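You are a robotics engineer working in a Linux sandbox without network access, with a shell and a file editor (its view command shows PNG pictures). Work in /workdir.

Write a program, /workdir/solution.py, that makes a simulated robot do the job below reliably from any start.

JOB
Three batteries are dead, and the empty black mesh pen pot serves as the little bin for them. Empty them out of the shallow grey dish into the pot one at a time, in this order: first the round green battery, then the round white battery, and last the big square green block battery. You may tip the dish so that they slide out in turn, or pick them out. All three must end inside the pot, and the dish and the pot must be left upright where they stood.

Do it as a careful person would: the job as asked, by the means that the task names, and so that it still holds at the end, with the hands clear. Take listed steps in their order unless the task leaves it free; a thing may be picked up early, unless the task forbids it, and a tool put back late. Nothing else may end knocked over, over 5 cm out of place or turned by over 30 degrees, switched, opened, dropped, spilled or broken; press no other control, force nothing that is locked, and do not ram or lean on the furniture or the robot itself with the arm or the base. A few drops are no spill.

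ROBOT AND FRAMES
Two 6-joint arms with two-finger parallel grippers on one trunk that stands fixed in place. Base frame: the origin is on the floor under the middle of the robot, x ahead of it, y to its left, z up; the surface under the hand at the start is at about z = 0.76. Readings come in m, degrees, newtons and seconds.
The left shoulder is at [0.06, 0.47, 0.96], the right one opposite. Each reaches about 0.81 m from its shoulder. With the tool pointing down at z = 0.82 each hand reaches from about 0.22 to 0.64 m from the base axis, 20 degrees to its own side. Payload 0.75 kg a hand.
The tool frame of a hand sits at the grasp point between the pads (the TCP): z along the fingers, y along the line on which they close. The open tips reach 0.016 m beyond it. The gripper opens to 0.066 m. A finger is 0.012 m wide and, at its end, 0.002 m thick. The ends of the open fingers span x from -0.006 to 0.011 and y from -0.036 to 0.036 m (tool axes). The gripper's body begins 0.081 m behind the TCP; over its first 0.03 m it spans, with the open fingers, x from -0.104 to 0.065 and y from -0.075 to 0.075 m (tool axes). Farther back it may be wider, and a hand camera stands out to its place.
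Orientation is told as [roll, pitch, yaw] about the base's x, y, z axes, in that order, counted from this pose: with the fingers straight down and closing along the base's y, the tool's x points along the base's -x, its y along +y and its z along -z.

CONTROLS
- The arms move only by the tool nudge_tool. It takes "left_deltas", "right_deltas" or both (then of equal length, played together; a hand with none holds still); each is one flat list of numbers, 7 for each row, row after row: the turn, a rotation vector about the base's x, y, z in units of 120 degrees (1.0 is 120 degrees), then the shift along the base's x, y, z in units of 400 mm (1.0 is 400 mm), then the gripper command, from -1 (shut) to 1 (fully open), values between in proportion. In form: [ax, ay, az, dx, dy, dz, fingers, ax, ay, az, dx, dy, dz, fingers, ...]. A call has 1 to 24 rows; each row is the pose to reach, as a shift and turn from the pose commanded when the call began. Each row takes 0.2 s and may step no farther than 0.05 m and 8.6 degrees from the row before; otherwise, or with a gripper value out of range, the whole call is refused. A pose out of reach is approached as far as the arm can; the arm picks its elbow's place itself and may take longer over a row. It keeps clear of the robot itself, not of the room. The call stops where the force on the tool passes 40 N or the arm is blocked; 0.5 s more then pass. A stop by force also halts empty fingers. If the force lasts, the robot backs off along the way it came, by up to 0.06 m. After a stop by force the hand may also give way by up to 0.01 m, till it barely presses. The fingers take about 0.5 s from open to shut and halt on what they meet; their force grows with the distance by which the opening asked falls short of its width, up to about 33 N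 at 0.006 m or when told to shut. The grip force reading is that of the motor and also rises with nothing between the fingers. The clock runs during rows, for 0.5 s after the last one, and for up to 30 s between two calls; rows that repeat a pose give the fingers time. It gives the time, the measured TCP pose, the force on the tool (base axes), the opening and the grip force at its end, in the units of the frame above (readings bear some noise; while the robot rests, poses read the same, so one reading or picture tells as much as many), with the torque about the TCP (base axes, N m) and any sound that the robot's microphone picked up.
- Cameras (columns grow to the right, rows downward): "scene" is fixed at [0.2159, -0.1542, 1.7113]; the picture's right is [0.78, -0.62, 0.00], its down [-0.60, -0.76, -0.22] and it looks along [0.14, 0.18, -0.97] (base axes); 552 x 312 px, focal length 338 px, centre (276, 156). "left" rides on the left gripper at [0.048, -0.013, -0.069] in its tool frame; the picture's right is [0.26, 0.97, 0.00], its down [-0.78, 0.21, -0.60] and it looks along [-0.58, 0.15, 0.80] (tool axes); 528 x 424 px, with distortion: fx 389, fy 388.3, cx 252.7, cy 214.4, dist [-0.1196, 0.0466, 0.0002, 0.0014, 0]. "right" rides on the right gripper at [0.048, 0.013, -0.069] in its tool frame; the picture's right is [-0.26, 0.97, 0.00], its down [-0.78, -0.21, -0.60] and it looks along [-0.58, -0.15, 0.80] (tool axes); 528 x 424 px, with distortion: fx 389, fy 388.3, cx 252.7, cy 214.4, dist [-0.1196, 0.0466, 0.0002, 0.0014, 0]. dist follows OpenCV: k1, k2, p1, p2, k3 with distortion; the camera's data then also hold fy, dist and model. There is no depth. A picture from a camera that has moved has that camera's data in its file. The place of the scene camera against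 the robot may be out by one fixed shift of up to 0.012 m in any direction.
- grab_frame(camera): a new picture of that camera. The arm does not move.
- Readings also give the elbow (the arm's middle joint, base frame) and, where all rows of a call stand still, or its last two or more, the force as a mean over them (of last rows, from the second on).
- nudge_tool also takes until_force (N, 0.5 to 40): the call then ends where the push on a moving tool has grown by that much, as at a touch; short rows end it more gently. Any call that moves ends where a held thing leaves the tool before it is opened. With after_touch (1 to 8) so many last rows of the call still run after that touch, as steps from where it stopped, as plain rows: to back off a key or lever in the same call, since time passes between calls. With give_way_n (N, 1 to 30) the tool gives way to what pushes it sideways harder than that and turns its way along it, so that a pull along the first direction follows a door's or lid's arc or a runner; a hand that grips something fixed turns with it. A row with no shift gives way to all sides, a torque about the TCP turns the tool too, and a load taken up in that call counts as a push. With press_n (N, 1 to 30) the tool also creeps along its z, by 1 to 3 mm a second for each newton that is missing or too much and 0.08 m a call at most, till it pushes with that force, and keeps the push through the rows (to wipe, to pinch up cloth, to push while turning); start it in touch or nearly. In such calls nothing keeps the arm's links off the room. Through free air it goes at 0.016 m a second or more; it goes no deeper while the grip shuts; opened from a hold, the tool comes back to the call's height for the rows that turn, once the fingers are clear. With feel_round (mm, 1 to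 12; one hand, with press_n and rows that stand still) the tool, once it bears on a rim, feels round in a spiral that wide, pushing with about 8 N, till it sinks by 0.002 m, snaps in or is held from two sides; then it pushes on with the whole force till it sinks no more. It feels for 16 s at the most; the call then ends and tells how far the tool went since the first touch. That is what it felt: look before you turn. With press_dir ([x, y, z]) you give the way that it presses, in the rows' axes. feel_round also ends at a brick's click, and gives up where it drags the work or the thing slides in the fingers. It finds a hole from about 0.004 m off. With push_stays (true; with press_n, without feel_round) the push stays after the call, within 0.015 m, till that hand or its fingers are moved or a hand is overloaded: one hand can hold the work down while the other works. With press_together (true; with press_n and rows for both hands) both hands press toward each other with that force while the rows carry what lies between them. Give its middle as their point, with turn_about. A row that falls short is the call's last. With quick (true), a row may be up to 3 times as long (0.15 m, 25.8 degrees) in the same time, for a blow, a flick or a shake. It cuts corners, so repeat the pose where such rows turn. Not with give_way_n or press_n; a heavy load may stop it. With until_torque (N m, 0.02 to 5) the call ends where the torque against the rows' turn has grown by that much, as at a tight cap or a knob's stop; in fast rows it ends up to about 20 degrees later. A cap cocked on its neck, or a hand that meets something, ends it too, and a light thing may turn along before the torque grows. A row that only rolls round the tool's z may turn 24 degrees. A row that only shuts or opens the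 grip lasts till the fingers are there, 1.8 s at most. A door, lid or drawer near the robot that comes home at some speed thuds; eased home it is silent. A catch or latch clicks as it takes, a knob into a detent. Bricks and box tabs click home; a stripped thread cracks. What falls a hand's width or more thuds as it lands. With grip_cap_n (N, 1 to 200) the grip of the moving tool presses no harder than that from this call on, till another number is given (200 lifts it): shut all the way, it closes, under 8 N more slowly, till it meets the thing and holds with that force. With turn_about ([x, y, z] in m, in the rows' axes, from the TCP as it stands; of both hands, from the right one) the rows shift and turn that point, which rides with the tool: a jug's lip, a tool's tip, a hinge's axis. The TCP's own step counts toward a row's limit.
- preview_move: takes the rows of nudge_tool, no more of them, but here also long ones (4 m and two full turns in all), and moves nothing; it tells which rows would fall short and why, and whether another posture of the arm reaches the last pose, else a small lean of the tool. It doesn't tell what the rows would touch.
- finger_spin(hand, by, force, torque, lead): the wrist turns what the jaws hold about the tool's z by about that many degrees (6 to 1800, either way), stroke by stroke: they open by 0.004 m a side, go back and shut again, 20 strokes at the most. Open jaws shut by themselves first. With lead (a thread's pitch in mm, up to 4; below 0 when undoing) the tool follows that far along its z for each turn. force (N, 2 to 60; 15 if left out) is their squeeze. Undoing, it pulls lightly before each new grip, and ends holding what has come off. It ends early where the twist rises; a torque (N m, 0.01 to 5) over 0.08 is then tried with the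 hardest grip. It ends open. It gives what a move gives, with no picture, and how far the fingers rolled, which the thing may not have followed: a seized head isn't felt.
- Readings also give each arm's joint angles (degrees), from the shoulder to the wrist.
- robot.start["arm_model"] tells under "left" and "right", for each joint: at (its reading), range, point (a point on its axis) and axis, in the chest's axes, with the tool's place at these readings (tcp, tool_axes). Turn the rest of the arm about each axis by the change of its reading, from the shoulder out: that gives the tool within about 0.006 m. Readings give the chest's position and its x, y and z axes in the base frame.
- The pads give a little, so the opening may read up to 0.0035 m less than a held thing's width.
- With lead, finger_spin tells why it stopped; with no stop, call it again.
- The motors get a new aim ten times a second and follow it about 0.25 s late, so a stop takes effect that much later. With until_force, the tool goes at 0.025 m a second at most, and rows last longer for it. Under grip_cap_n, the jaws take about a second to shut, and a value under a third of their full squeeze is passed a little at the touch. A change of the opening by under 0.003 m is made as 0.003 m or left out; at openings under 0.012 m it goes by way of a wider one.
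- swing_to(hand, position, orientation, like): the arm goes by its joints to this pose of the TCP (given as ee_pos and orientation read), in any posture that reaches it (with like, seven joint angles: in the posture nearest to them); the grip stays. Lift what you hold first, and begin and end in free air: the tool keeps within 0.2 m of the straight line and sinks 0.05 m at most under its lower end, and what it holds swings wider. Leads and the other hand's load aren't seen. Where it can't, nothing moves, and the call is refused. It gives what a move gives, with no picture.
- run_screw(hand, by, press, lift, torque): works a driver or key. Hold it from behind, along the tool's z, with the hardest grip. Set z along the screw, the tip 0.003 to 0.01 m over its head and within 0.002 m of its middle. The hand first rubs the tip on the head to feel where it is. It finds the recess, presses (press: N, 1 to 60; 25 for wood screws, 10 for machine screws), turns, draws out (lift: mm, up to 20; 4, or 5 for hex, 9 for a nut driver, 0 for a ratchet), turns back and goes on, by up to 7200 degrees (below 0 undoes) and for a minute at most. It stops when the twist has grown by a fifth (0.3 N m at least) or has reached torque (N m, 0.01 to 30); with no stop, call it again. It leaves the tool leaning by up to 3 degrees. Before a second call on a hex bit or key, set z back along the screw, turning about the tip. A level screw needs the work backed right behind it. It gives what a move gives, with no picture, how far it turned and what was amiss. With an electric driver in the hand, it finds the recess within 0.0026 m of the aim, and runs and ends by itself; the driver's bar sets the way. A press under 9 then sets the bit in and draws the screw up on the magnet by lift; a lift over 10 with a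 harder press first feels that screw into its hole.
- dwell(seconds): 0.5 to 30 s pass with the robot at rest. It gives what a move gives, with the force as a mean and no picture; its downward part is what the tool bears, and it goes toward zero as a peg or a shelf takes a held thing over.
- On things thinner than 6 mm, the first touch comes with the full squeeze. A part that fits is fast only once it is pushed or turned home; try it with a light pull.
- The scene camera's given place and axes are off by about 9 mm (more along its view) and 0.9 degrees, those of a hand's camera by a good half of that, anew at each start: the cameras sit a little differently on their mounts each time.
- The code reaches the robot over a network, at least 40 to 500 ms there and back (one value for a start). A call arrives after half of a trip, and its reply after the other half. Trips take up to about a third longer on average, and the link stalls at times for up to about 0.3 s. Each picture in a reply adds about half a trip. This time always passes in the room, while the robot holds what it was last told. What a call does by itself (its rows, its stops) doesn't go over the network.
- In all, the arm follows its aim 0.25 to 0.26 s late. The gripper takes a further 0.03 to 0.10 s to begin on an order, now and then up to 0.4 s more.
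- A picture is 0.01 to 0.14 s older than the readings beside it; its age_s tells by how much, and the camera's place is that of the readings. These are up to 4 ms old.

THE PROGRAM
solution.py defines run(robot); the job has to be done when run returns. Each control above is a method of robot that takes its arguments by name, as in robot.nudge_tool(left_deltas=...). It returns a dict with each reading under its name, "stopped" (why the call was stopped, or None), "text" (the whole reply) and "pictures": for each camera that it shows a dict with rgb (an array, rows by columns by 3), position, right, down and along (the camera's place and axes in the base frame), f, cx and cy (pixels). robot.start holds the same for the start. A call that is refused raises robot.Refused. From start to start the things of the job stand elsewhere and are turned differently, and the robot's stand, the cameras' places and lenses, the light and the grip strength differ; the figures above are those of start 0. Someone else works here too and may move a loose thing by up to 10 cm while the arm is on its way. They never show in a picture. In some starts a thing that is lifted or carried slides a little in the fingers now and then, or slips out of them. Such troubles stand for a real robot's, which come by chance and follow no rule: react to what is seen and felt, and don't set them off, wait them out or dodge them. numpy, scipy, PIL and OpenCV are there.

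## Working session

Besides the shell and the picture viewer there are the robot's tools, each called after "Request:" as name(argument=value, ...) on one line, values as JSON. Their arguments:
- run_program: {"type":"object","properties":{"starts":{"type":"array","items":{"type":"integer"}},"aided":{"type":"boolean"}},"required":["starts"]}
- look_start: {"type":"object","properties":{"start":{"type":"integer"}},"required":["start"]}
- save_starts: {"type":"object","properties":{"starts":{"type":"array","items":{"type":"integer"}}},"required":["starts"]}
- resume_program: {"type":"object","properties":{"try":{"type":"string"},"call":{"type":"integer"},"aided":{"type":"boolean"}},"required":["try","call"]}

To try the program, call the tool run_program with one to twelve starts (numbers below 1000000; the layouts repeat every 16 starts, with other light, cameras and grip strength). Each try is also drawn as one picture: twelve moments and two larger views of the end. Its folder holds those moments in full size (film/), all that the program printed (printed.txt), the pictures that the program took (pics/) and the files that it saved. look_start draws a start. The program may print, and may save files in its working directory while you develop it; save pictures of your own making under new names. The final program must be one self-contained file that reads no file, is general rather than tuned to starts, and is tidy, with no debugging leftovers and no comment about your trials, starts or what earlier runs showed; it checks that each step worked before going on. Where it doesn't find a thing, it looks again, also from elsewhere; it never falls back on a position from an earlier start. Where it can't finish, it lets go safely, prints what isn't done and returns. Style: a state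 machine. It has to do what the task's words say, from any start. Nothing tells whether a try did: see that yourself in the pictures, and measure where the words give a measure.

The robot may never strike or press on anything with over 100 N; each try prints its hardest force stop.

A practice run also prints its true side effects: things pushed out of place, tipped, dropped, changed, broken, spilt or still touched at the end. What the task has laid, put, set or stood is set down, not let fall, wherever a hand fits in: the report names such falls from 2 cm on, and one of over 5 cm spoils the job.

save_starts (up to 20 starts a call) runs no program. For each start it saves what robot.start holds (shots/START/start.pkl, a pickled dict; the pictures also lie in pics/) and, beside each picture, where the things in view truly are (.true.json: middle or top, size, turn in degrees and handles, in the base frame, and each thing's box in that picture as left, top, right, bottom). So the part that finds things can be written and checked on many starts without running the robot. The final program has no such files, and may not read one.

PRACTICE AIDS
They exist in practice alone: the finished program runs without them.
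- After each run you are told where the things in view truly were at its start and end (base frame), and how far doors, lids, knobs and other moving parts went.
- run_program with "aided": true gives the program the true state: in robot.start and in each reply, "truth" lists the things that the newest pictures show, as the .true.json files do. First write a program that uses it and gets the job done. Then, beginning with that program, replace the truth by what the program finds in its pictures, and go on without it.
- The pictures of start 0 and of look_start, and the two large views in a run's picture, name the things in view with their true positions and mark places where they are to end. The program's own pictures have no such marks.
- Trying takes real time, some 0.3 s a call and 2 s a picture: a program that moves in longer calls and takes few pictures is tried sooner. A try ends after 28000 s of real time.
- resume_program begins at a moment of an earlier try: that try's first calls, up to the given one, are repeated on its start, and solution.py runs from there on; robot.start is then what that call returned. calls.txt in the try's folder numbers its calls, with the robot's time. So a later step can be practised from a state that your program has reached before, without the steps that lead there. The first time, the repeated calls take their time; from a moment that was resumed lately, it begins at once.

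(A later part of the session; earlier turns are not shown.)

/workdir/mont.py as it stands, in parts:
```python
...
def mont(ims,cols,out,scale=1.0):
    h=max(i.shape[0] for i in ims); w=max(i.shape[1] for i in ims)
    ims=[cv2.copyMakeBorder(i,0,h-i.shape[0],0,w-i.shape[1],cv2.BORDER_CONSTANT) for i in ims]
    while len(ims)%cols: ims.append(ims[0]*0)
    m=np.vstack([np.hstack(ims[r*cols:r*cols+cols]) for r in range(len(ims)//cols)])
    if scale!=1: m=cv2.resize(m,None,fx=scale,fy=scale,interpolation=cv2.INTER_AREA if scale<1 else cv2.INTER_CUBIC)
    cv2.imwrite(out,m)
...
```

Request:
run_program(starts=[200,201,202,203,204,205,206,207,208,209,210,211])

```text
start 200: the program ran to its end; ended at 117 s after 71 calls; force stops 0; side effects: none; picture: runs/017_start200/film.png
truly, at the start (base frame, m): green rechargeable battery middle [0.419, 0.14, 0.77], turned -90.0 degrees; pen pot middle [0.365, -0.136, 0.809], turned -144.0 degrees; white rechargeable battery middle [0.419, 0.103, 0.77], turned -90.0 degrees; block battery middle [0.399, 0.059, 0.787], turned -37.0 degrees; battery dish middle [0.42, 0.1, 0.766], turned -90.0 degrees; marker pen middle [0.515, -0.1, 0.769], turned -82.0 degrees; usb stick middle [0.52, 0.06, 0.764], turned -70.0 degrees
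truly, at the end (base frame, m): green rechargeable battery middle [0.347, -0.142, 0.771], turned -160.0 degrees; pen pot middle [0.365, -0.136, 0.809], turned -144.0 degrees; white rechargeable battery middle [0.377, -0.134, 0.771], turned 18.0 degrees; block battery middle [0.36, -0.139, 0.787], turned 102.0 degrees; mug middle [0.53, -0.48, 0.807], turned -120.0 degrees; puzzle game disc middle [0.552, 0.432, 0.764], turned -84.0 degrees
truly, parts that move: racing game case lid turns from 0 (shut) to 115 (open) degrees: 115 at the start, 115 to 115 on the way, 115 at the end; puzzle game case lid turns from 0 (shut) to 115 (open) degrees: 108 at the start, 108 to 108 on the way, 108 at the end; microphone talk button slides from 0 (shut) to 1 (open) mm: -0 at the start, -0 to -0 on the way, -0 at the end
The round green battery is in the pot.
The round white battery is in the pot.
The green block battery is in the pot.

start 201: the program ran to its end; ended at 104 s after 71 calls; force stops 0; side effects: none; picture: runs/017_start201/film.png
truly, at the start (base frame, m): green rechargeable battery middle [0.469, 0.09, 0.77], turned -90.0 degrees; pen pot middle [0.358, -0.114, 0.809], turned -45.0 degrees; white rechargeable battery middle [0.469, 0.053, 0.77], turned -90.0 degrees; block battery middle [0.47, 0.012, 0.787], turned -90.0 degrees; battery dish middle [0.47, 0.05, 0.766], turned -90.0 degrees; marker pen middle [0.565, -0.15, 0.769], turned -82.0 degrees; usb stick middle [0.57, 0.01, 0.764], turned -70.0 degrees; racing game disc middle [0.61, 0.235, 0.764], turned -113.0 degrees; racing game case middle [0.614, 0.235, 0.764], turned -93.0 degrees; racing game case lid middle [0.709, 0.23, 0.83], turned to 115.0 degrees (shut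 0.0, open 115.0)
truly, at the end (base frame, m): green rechargeable battery middle [0.376, -0.105, 0.771], turned -152.0 degrees; pen pot middle [0.358, -0.114, 0.809], turned -45.0 degrees; white rechargeable battery middle [0.341, -0.124, 0.771], turned 30.0 degrees; block battery middle [0.354, -0.106, 0.788], turned -66.0 degrees
truly, parts that move: racing game case lid turns from 0 (shut) to 115 (open) degrees: 115 at the start, 115 to 115 on the way, 115 at the end; puzzle game case lid turns from 0 (shut) to 115 (open) degrees: 108 at the start, 108 to 108 on the way, 108 at the end; microphone talk button slides from 0 (shut) to 1 (open) mm: -0 at the start, -0 to -0 on the way, -0 at the end
The round green battery is in the pot.
The round white battery is in the pot.
The green block battery is in the pot.

start 202: the program ran to its end; ended at 117 s after 72 calls; force stops 0; side effects: none; picture: runs/017_start202/film.png
truly, at the start (base frame, m): green rechargeable battery middle [0.419, 0.14, 0.77], turned -90.0 degrees; pen pot middle [0.38, -0.157, 0.809], turned 78.0 degrees; white rechargeable battery middle [0.419, 0.103, 0.77], turned -90.0 degrees; block battery middle [0.397, 0.053, 0.787], turned -146.0 degrees; battery dish middle [0.42, 0.1, 0.766], turned -90.0 degrees; marker pen middle [0.515, -0.1, 0.769], turned -82.0 degrees; racing game disc middle [0.56, 0.285, 0.764], turned -113.0 degrees; racing game case middle [0.564, 0.285, 0.764], turned -93.0 degrees; racing game case lid middle [0.659, 0.28, 0.83], turned to 115.0 degrees (shut 0.0, open 115.0); usb stick middle [0.52, 0.06, 0.764], turned -70.0 degrees; puzzle game disc middle [0.552, 0.432, 0.764], turned -84.0 degrees; puzzle game case lid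 middle [0.643, 0.434, 0.833], turned to 108.0 degrees (shut 0.0, open 115.0); puzzle game case middle [0.556, 0.432, 0.764], turned -89.0 degrees; battery charger middle [0.67, -0.04, 0.773], turned -90.0 degrees; gamepad charging plate middle [0.64, -0.27, 0.766], turned -90.0 degrees
truly, at the end (base frame, m): green rechargeable battery middle [0.361, -0.156, 0.771], turned 178.0 degrees; pen pot middle [0.38, -0.157, 0.809], turned 78.0 degrees; white rechargeable battery middle [0.395, -0.168, 0.771], turned -35.0 degrees; block battery middle [0.371, -0.151, 0.786], turned 71.0 degrees; mug middle [0.53, -0.48, 0.807], turned -120.0 degrees; puzzle game disc middle [0.552, 0.432, 0.764], turned -84.0 degrees
truly, parts that move: racing game case lid turns from 0 (shut) to 115 (open) degrees: 115 at the start, 115 to 115 on the way, 115 at the end; puzzle game case lid turns from 0 (shut) to 115 (open) degrees: 108 at the start, 108 to 108 on the way, 108 at the end; microphone talk button slides from 0 (shut) to 1 (open) mm: -0 at the start, -0 to -0 on the way, -0 at the end
The round green battery is in the pot.
The round white battery is in the pot.
The green block battery is in the pot.

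start 203: the program ran to its end; ended at 103 s after 70 calls; force stops 0; side effects: none; picture: runs/017_start203/film.png
truly, at the start (base frame, m): green rechargeable battery middle [0.419, 0.142, 0.77], turned -90.0 degrees; pen pot middle [0.339, -0.191, 0.809], turned 86.0 degrees; white rechargeable battery middle [0.419, 0.105, 0.77], turned -90.0 degrees; block battery middle [0.451, 0.052, 0.787], turned 88.0 degrees; battery dish middle [0.42, 0.099, 0.766], turned -90.0 degrees; racing game disc middle [0.56, 0.285, 0.764], turned -113.0 degrees; usb stick middle [0.52, 0.06, 0.764], turned -70.0 degrees; racing game case middle [0.564, 0.285, 0.764], turned -93.0 degrees; racing game case lid middle [0.659, 0.28, 0.83], turned to 115.0 degrees (shut 0.0, open 115.0); puzzle game disc middle [0.552, 0.432, 0.764], turned -84.0 degrees; marker pen middle [0.515, -0.1, 0.769], turned -82.0 degrees; puzzle game case middle [0.556, 0.432, 0.764], turned -89.0 degrees; puzzle game case lid middle [0.643, 0.433, 0.833], turned to 108.0 degrees (shut 0.0, open 115.0)
truly, at the end (base frame, m): green rechargeable battery middle [0.333, -0.221, 0.771], turned -113.0 degrees; pen pot middle [0.341, -0.202, 0.809], turned 84.0 degrees; white rechargeable battery middle [0.359, -0.198, 0.771], turned -166.0 degrees; block battery middle [0.337, -0.193, 0.779], turned 19.0 degrees; mug middle [0.53, -0.48, 0.807], turned -120.0 degrees; puzzle game disc middle [0.552, 0.432, 0.764], turned -84.0 degrees
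truly, parts that move: racing game case lid turns from 0 (shut) to 115 (open) degrees: 115 at the start, 115 to 115 on the way, 115 at the end; puzzle game case lid turns from 0 (shut) to 115 (open) degrees: 108 at the start, 108 to 108 on the way, 108 at the end; microphone talk button slides from 0 (shut) to 1 (open) mm: -0 at the start, -0 to -0 on the way, -0 at the end
The round green battery is in the pot.
The round white battery is in the pot.
The green block battery is in the pot.

start 204: the program ran to its end; ended at 124 s after 86 calls; force stops 0; side effects: none; picture: runs/017_start204/film.png
truly, at the start (base frame, m): green rechargeable battery middle [0.469, 0.14, 0.77], turned -90.0 degrees; pen pot middle [0.368, -0.082, 0.809], turned 150.0 degrees; white rechargeable battery middle [0.469, 0.103, 0.77], turned -90.0 degrees; block battery middle [0.497, 0.063, 0.787], turned 16.0 degrees; battery dish middle [0.47, 0.1, 0.766], turned -90.0 degrees; racing game disc middle [0.61, 0.285, 0.764], turned -113.0 degrees; racing game case middle [0.614, 0.285, 0.764], turned -93.0 degrees; racing game case lid middle [0.709, 0.28, 0.83], turned to 115.0 degrees (shut 0.0, open 115.0); puzzle game disc middle [0.602, 0.432, 0.764], turned -84.0 degrees; usb stick middle [0.57, 0.06, 0.764], turned -70.0 degrees; puzzle game case middle [0.606, 0.432, 0.764], turned -89.0 degrees; puzzle game case lid middle [0.693, 0.434, 0.833], turned to 108.0 degrees (shut 0.0, open 115.0); marker pen middle [0.565, -0.1, 0.769], turned -82.0 degrees
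truly, at the end (base frame, m): green rechargeable battery middle [0.361, -0.094, 0.771], turned 44.0 degrees; pen pot middle [0.368, -0.082, 0.809], turned 151.0 degrees; white rechargeable battery middle [0.373, -0.068, 0.771], turned 61.0 degrees; block battery middle [0.377, -0.066, 0.791], turned 61.0 degrees
truly, parts that move: racing game case lid turns from 0 (shut) to 115 (open) degrees: 115 at the start, 115 to 115 on the way, 115 at the end; puzzle game case lid turns from 0 (shut) to 115 (open) degrees: 108 at the start, 108 to 108 on the way, 108 at the end; microphone talk button slides from 0 (shut) to 1 (open) mm: -0 at the start, -0 to -0 on the way, -0 at the end
The round green battery is in the pot.
Setback: the battery slipped out of the fingers.
The round white battery is in the pot.
The green block battery is in the pot.

start 205: the program ran to its end; ended at 103 s after 71 calls; force stops 0; side effects: none; picture: runs/017_start205/film.png
truly, at the start (base frame, m): green rechargeable battery middle [0.419, 0.14, 0.77], turned -90.0 degrees; pen pot middle [0.366, -0.135, 0.809], turned 179.0 degrees; white rechargeable battery middle [0.419, 0.103, 0.77], turned -90.0 degrees; block battery middle [0.445, 0.059, 0.787], turned -120.0 degrees; battery dish middle [0.42, 0.1, 0.766], turned -90.0 degrees; marker pen middle [0.515, -0.1, 0.769], turned -82.0 degrees; usb stick middle [0.52, 0.06, 0.764], turned -70.0 degrees; racing game disc middle [0.56, 0.285, 0.764], turned -113.0 degrees; racing game case middle [0.564, 0.285, 0.764], turned -93.0 degrees; racing game case lid middle [0.659, 0.28, 0.83], turned to 115.0 degrees (shut 0.0, open 115.0); puzzle game disc middle [0.552, 0.432, 0.764], turned -84.0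 degrees; puzzle game case middle [0.556, 0.432, 0.764], turned -89.0 degrees; puzzle game case lid middle [0.643, 0.433, 0.833], turned to 108.0 degrees (shut 0.0, open 115.0); battery charger middle [0.67, -0.04, 0.773], turned -90.0 degrees; gamepad charging plate middle [0.64, -0.27, 0.766], turned -90.0 degrees
truly, at the end (base frame, m): green rechargeable battery middle [0.361, -0.142, 0.771], turned -1.0 degrees; pen pot middle [0.367, -0.136, 0.809], turned 180.0 degrees; white rechargeable battery middle [0.385, -0.141, 0.771], turned -16.0 degrees; block battery middle [0.37, -0.132, 0.786], turned -147.0 degrees; mug middle [0.53, -0.48, 0.807], turned -120.0 degrees; puzzle game disc middle [0.552, 0.432, 0.764], turned -84.0 degrees
truly, parts that move: racing game case lid turns from 0 (shut) to 115 (open) degrees: 115 at the start, 115 to 115 on the way, 115 at the end; puzzle game case lid turns from 0 (shut) to 115 (open) degrees: 108 at the start, 108 to 108 on the way, 108 at the end; microphone talk button slides from 0 (shut) to 1 (open) mm: -0 at the start, -0 to -0 on the way, -0 at the end
The round green battery is in the pot.
The round white battery is in the pot.
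The green block battery is in the pot.

start 206: the program ran to its end; ended at 105 s after 72 calls; force stops 0; side effects: none; picture: runs/017_start206/film.png
truly, at the start (base frame, m): green rechargeable battery middle [0.469, 0.09, 0.77], turned -90.0 degrees; pen pot middle [0.478, -0.099, 0.809], turned -75.0 degrees; white rechargeable battery middle [0.469, 0.053, 0.77], turned -90.0 degrees; block battery middle [0.486, 0.015, 0.787], turned 141.0 degrees; battery dish middle [0.47, 0.05, 0.766], turned -90.0 degrees; usb stick middle [0.57, 0.01, 0.764], turned -70.0 degrees; racing game disc middle [0.61, 0.235, 0.764], turned -113.0 degrees; racing game case middle [0.614, 0.235, 0.764], turned -93.0 degrees; marker pen middle [0.565, -0.15, 0.769], turned -82.0 degrees; racing game case lid middle [0.709, 0.23, 0.83], turned to 115.0 degrees (shut 0.0, open 115.0)
truly, at the end (base frame, m): green rechargeable battery middle [0.461, -0.092, 0.771], turned -25.0 degrees; pen pot middle [0.477, -0.101, 0.809], turned -75.0 degrees; white rechargeable battery middle [0.494, -0.109, 0.771], turned -28.0 degrees; block battery middle [0.488, -0.096, 0.786], turned 60.0 degrees
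truly, parts that move: racing game case lid turns from 0 (shut) to 115 (open) degrees: 115 at the start, 115 to 115 on the way, 115 at the end; puzzle game case lid turns from 0 (shut) to 115 (open) degrees: 108 at the start, 108 to 108 on the way, 108 at the end; microphone talk button slides from 0 (shut) to 1 (open) mm: -0 at the start, -0 to -0 on the way, -0 at the end
The round green battery is in the pot.
The round white battery is in the pot.
The green block battery is in the pot.

start 207: the program ran to its end; ended at 105 s after 73 calls; force stops 0; side effects: none; picture: runs/017_start207/film.png
truly, at the start (base frame, m): green rechargeable battery middle [0.469, 0.09, 0.77], turned -90.0 degrees; pen pot middle [0.445, -0.095, 0.809], turned -88.0 degrees; white rechargeable battery middle [0.469, 0.053, 0.77], turned -90.0 degrees; block battery middle [0.49, 0.01, 0.787], turned 69.0 degrees; battery dish middle [0.47, 0.05, 0.766], turned -90.0 degrees; marker pen middle [0.565, -0.15, 0.769], turned -82.0 degrees; usb stick middle [0.57, 0.01, 0.764], turned -70.0 degrees; racing game disc middle [0.61, 0.235, 0.764], turned -113.0 degrees; racing game case middle [0.614, 0.235, 0.764], turned -93.0 degrees; racing game case lid middle [0.709, 0.23, 0.83], turned to 115.0 degrees (shut 0.0, open 115.0)
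truly, at the end (base frame, m): green rechargeable battery middle [0.447, -0.124, 0.789], turned -39.0 degrees; pen pot middle [0.445, -0.095, 0.809], turned -87.0 degrees; white rechargeable battery middle [0.458, -0.095, 0.771], turned 19.0 degrees; block battery middle [0.429, -0.094, 0.777], turned 94.0 degrees
truly, parts that move: racing game case lid turns from 0 (shut) to 115 (open) degrees: 115 at the start, 115 to 115 on the way, 115 at the end; puzzle game case lid turns from 0 (shut) to 115 (open) degrees: 108 at the start, 108 to 108 on the way, 108 at the end; microphone talk button slides from 0 (shut) to 1 (open) mm: -0 at the start, -0 to -0 on the way, -0 at the end
The round green battery is in the pot.
The round white battery is in the pot.
The green block battery is in the pot.

start 208: the program ran to its end; ended at 133 s after 72 calls; force stops 0; side effects: none; picture: runs/017_start208/film.png
truly, at the start (base frame, m): green rechargeable battery middle [0.469, 0.19, 0.77], turned -90.0 degrees; pen pot middle [0.386, -0.158, 0.809], turned -106.0 degrees; white rechargeable battery middle [0.469, 0.153, 0.77], turned -90.0 degrees; block battery middle [0.47, 0.112, 0.787], turned -90.0 degrees; marker pen middle [0.565, -0.05, 0.769], turned -82.0 degrees; battery dish middle [0.47, 0.15, 0.766], turned -90.0 degrees; usb stick middle [0.57, 0.11, 0.764], turned -70.0 degrees
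truly, at the end (base frame, m): green rechargeable battery middle [0.4, -0.151, 0.771], turned -166.0 degrees; pen pot middle [0.386, -0.155, 0.809], turned -106.0 degrees; white rechargeable battery middle [0.373, -0.158, 0.771], turned 43.0 degrees; block battery middle [0.385, -0.164, 0.786], turned 60.0 degrees
truly, parts that move: racing game case lid turns from 0 (shut) to 115 (open) degrees: 115 at the start, 115 to 115 on the way, 115 at the end; puzzle game case lid turns from 0 (shut) to 115 (open) degrees: 108 at the start, 108 to 108 on the way, 108 at the end
The round green battery is in the pot.
The round white battery is in the pot.
The green block battery is in the pot.

start 209: the program ran to its end; ended at 98 s after 70 calls; force stops 0; side effects: none; picture: runs/017_start209/film.png
truly, at the start (base frame, m): green rechargeable battery middle [0.419, 0.142, 0.77], turned -90.0 degrees; pen pot middle [0.389, -0.049, 0.809], turned 108.0 degrees; white rechargeable battery middle [0.419, 0.105, 0.77], turned -90.0 degrees; block battery middle [0.412, 0.047, 0.787], turned 177.0 degrees; battery dish middle [0.42, 0.099, 0.766], turned -90.0 degrees; marker pen middle [0.515, -0.1, 0.769], turned -82.0 degrees; usb stick middle [0.52, 0.06, 0.764], turned -70.0 degrees
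truly, at the end (base frame, m): green rechargeable battery middle [0.406, -0.056, 0.771], turned -21.0 degrees; pen pot middle [0.388, -0.049, 0.809], turned 108.0 degrees; white rechargeable battery middle [0.377, -0.034, 0.771], turned 127.0 degrees; block battery middle [0.38, -0.06, 0.786], turned -64.0 degrees; mug middle [0.53, -0.48, 0.807], turned -120.0 degrees
truly, parts that move: racing game case lid turns from 0 (shut) to 115 (open) degrees: 115 at the start, 115 to 115 on the way, 115 at the end; puzzle game case lid turns from 0 (shut) to 115 (open) degrees: 108 at the start, 108 to 108 on the way, 108 at the end; microphone talk button slides from 0 (shut) to 1 (open) mm: -0 at the start, -0 to -0 on the way, -0 at the end
The round green battery is in the pot.
The round white battery is in the pot.
The green block battery is in the pot.

start 210: the program ran to its end; ended at 105 s after 72 calls; force stops 0; side effects: none; picture: runs/017_start210/film.png
truly, at the start (base frame, m): green rechargeable battery middle [0.469, 0.09, 0.77], turned -90.0 degrees; pen pot middle [0.357, -0.097, 0.809], turned 138.0 degrees; white rechargeable battery middle [0.469, 0.053, 0.77], turned -90.0 degrees; block battery middle [0.488, -0.001, 0.787], turned 171.0 degrees; battery dish middle [0.47, 0.05, 0.766], turned -90.0 degrees; marker pen middle [0.565, -0.15, 0.769], turned -82.0 degrees; usb stick middle [0.57, 0.01, 0.764], turned -70.0 degrees; racing game disc middle [0.61, 0.235, 0.764], turned -113.0 degrees; racing game case middle [0.614, 0.235, 0.764], turned -93.0 degrees; racing game case lid middle [0.709, 0.23, 0.83], turned to 115.0 degrees (shut 0.0, open 115.0)
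truly, at the end (base frame, m): green rechargeable battery middle [0.34, -0.095, 0.771], turned 172.0 degrees; pen pot middle [0.358, -0.097, 0.809], turned 138.0 degrees; white rechargeable battery middle [0.374, -0.086, 0.771], turned -146.0 degrees; block battery middle [0.353, -0.106, 0.786], turned 172.0 degrees
truly, parts that move: racing game case lid turns from 0 (shut) to 115 (open) degrees: 115 at the start, 115 to 115 on the way, 115 at the end; puzzle game case lid turns from 0 (shut) to 115 (open) degrees: 108 at the start, 108 to 108 on the way, 108 at the end; microphone talk button slides from 0 (shut) to 1 (open) mm: -0 at the start, -0 to -0 on the way, -0 at the end
The round green battery is in the pot.
The round white battery is in the pot.
The green block battery is in the pot.

start 211: the program ran to its end; ended at 103 s after 73 calls; force stops 0; side effects: none; picture: runs/017_start211/film.png
truly, at the start (base frame, m): green rechargeable battery middle [0.469, 0.09, 0.77], turned -90.0 degrees; pen pot middle [0.404, -0.116, 0.809], turned -134.0 degrees; white rechargeable battery middle [0.469, 0.053, 0.77], turned -90.0 degrees; block battery middle [0.484, 0.009, 0.787], turned -153.0 degrees; battery dish middle [0.47, 0.05, 0.766], turned -90.0 degrees; marker pen middle [0.565, -0.15, 0.769], turned -82.0 degrees; usb stick middle [0.57, 0.01, 0.764], turned -70.0 degrees
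truly, at the end (base frame, m): green rechargeable battery middle [0.394, -0.135, 0.771], turned -120.0 degrees; pen pot middle [0.405, -0.12, 0.809], turned -135.0 degrees; white rechargeable battery middle [0.399, -0.103, 0.771], turned 108.0 degrees; block battery middle [0.417, -0.119, 0.787], turned 63.0 degrees
truly, parts that move: racing game case lid turns from 0 (shut) to 115 (open) degrees: 115 at the start, 115 to 115 on the way, 115 at the end; puzzle game case lid turns from 0 (shut) to 115 (open) degrees: 108 at the start, 108 to 108 on the way, 108 at the end; microphone talk button slides from 0 (shut) to 1 (open) mm: -0 at the start, -0 to -0 on the way, -0 at the end
The round green battery is in the pot.
The round white battery is in the pot.
The green block battery is in the pot.
```

View /workdir/runs/017_start204/film.png

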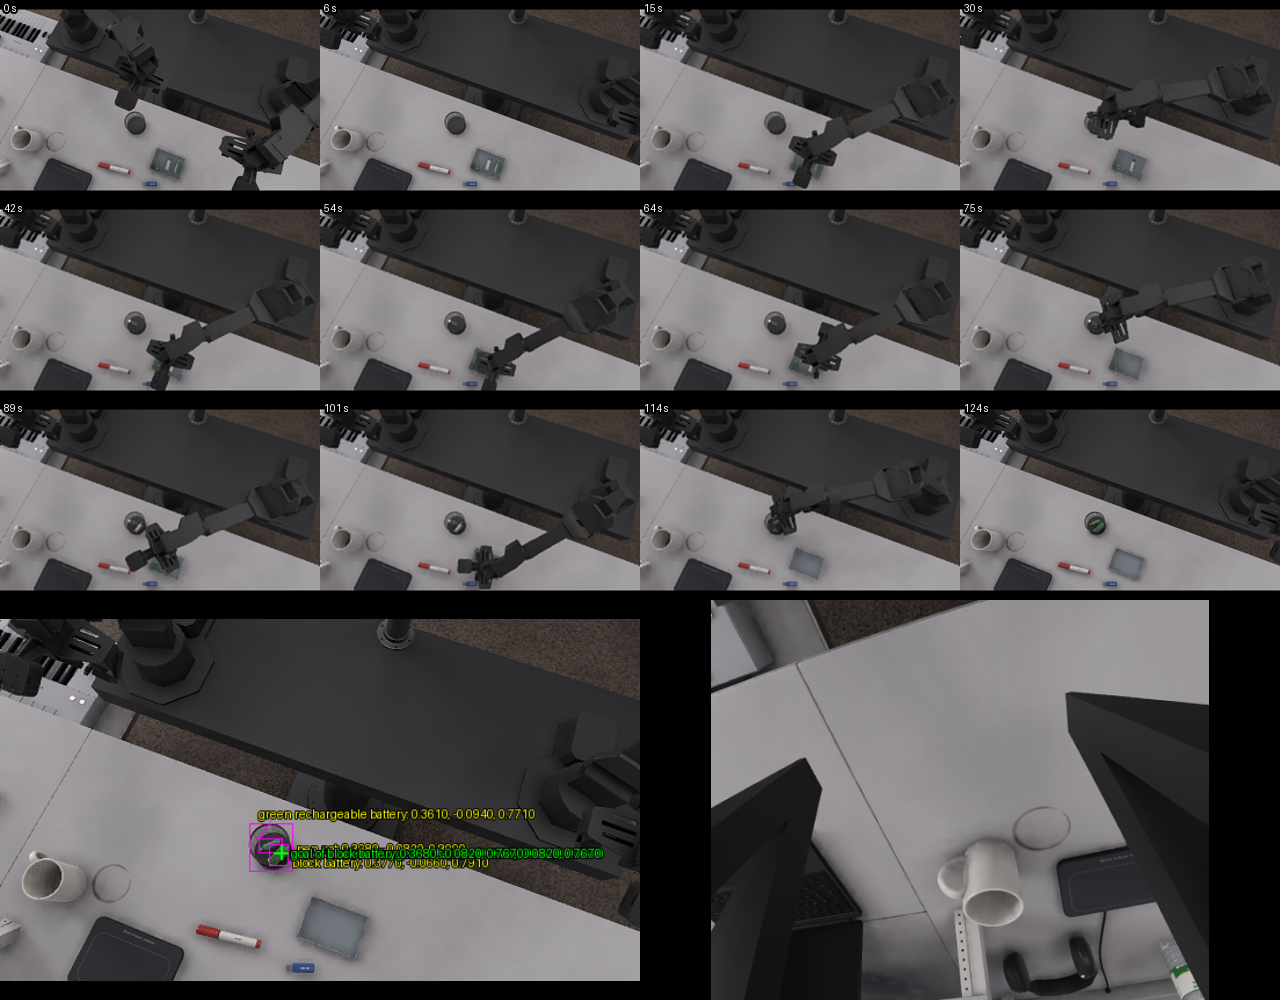

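View /workdir/runs/017_start203/film.png

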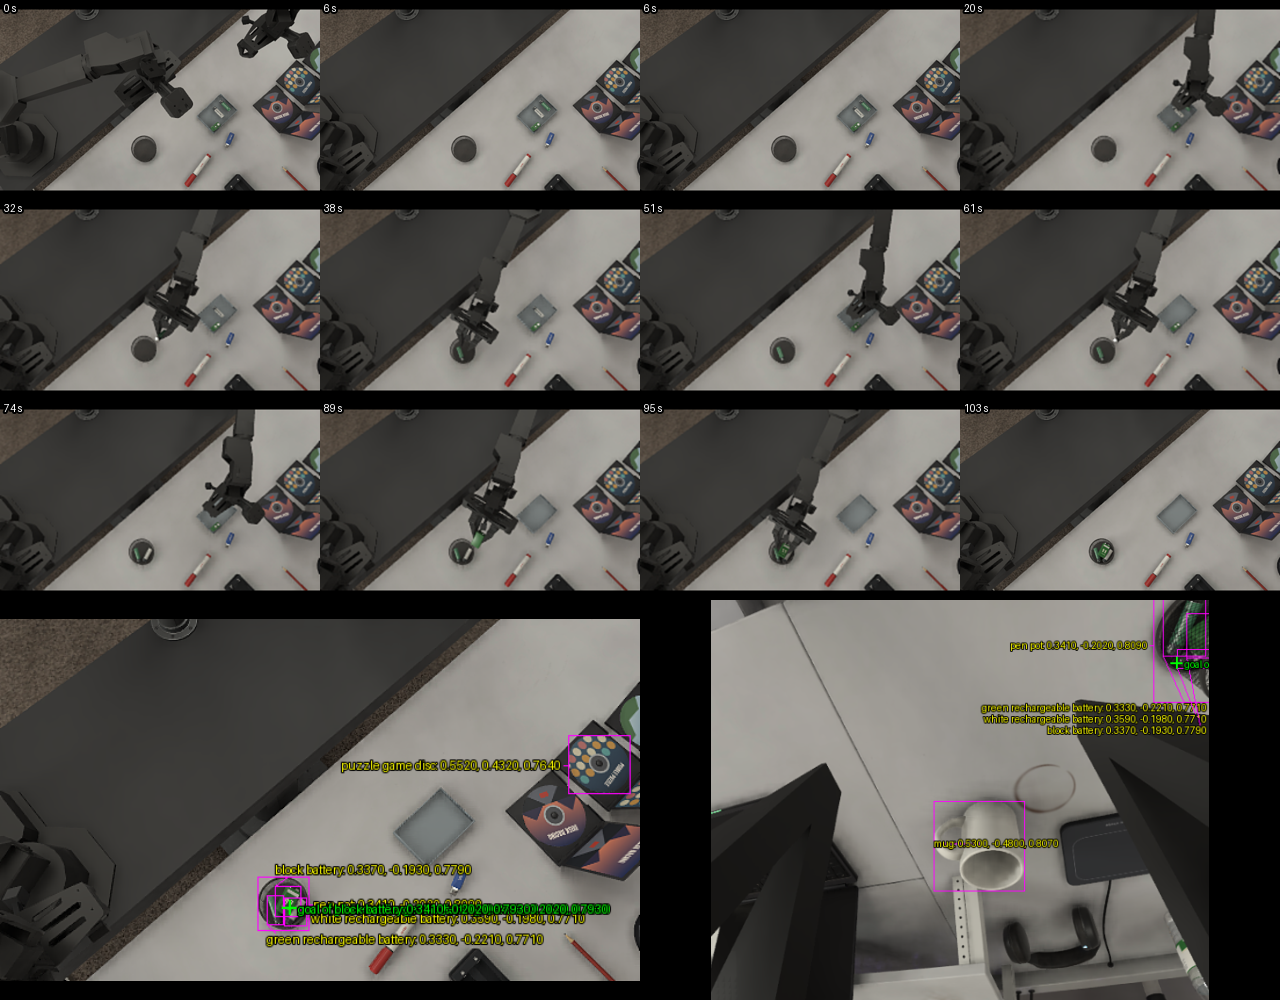

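```bash
cd /workdir; ls runs/017_start203 runs/017_start203/pics | head -70; cat runs/017_start203/calls.txt | cut -c1-160 | tail -30; cat mont.py
```

```text
runs/017_start203:
calls.txt
film
film.png
pics
printed.txt
solution.py

runs/017_start203/pics:
000_left.json
000_left.png
000_right.json
000_right.png
000_scene.json
000_scene.png
004_scene.json
004_scene.png
005_scene.json
005_scene.png
007_left.json
007_left.png
010_left.json
010_left.png
014_left.json
014_left.png
016_left.json
016_left.png
018_left.json
018_left.png
024_left.json
024_left.png
026_left.json
026_left.png
028_left.json
028_left.png
033_left.json
033_left.png
036_left.json
036_left.png
039_left.json
039_left.png
042_left.json
042_left.png
044_left.json
044_left.png
049_left.json
049_left.png
051_left.json
051_left.png
053_left.json
053_left.png
058_left.json
058_left.png
061_left.json
061_left.png
064_left.json
064_left.png
067_left.json
067_left.png
069_left.json
069_left.png
074_left.json
074_left.png
076_left.json
076_left.png
078_left.json
078_left.png
083_left.json
083_left.png
41 63.3 s nudge_tool
42 63.4 s grab_frame
43 65.4 s nudge_tool
44 65.6 s grab_frame
45 67.1 s nudge_tool
46 68.6 s nudge_tool
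47 69.9 s nudge_tool
48 70.0 s grab_frame
49 74.0 s nudge_tool
50 74.2 s grab_frame
51 75.9 s nudge_tool
52 77.4 s nudge_tool
53 77.5 s grab_frame
54 79.3 s nudge_tool
55 79.5 s grab_frame
56 81.0 s nudge_tool
57 81.2 s grab_frame
58 82.8 s nudge_tool
59 84.2 s nudge_tool
60 89.1 s nudge_tool
61 89.3 s grab_frame
62 91.3 s nudge_tool
63 91.5 s grab_frame
64 93.3 s nudge_tool
65 93.4 s grab_frame
66 95.0 s nudge_tool
67 96.5 s nudge_tool
68 97.8 s nudge_tool
69 97.9 s grab_frame
70 102.8 s nudge_tool
import cv2, numpy as np,glob,sys
def mont(ims,cols,out,scale=1.0):
    h=max(i.shape[0] for i in ims); w=max(i.shape[1] for i in ims)
    ims=[cv2.copyMakeBorder(i,0,h-i.shape[0],0,w-i.shape[1],cv2.BORDER_CONSTANT) for i in ims]
    while len(ims)%cols: ims.append(ims[0]*0)
    m=np.vstack([np.hstack(ims[r*cols:r*cols+cols]) for r in range(len(ims)//cols)])
    if scale!=1: m=cv2.resize(m,None,fx=scale,fy=scale,interpolation=cv2.INTER_AREA if scale<1 else cv2.INTER_CUBIC)
    cv2.imwrite(out,m)
if __name__=='__main__':
    cols=int(sys.argv[1]); scale=float(sys.argv[2]); ims=[]
    for f in sys.argv[3:]:
        i=cv2.imread(f); cv2.putText(i,f.split('/')[-1][:-4],(4,i.shape[0]-8),0,0.7,(0,255,255),2); ims.append(i)
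    mont(ims,cols,'viz/a.png',scale)
```

```bash
cd /workdir; ls runs/017_start203/film; python3 - <<'E'
import cv2,glob,numpy as np
from mont import mont
fs=sorted(glob.glob('runs/017_start203/film/*.png'))
ims=[]
for f in fs:
    i=cv2.imread(f); h,w=i.shape[:2]
    cx,cy=int(w*0.45),int(h*0.78)
    c=i[max(cy-60,0):cy+50,cx-60:cx+60].copy()
    c=cv2.resize(c,None,fx=2.6,fy=2.6,interpolation=cv2.INTER_CUBIC)
    cv2.drawMarker(c,(int(60*2.6),int(60*2.6)),(0,0,255),cv2.MARKER_CROSS,14,1)
    cv2.putText(c,f.split('/')[-1][:-4],(4,c.shape[0]-8),0,0.5,(0,255,255),1); ims.append(c)
mont(ims[:12],4,'viz/a.png')
E
python3 - <<'E'
import cv2,sys
sys.path.insert(0,'/workdir')
from mont import mont
ims=[]
for n in (7,24,26,28,33,49,51,53,58,74,76,78):
    i=cv2.imread(f'/workdir/runs/017_start203/pics/{n:03d}_left.png'); cv2.putText(i,str(n),(4,i.shape[0]-8),0,0.9,(0,255,255),2); ims.append(i)
mont(ims,4,'/workdir/viz/b.png',0.65)
E
```

```text
00_0s.png
01_6s.png
02_6s.png
03_20s.png
04_32s.png
05_38s.png
06_51s.png
07_61s.png
08_74s.png
09_89s.png
10_95s.png
11_103s.png
```

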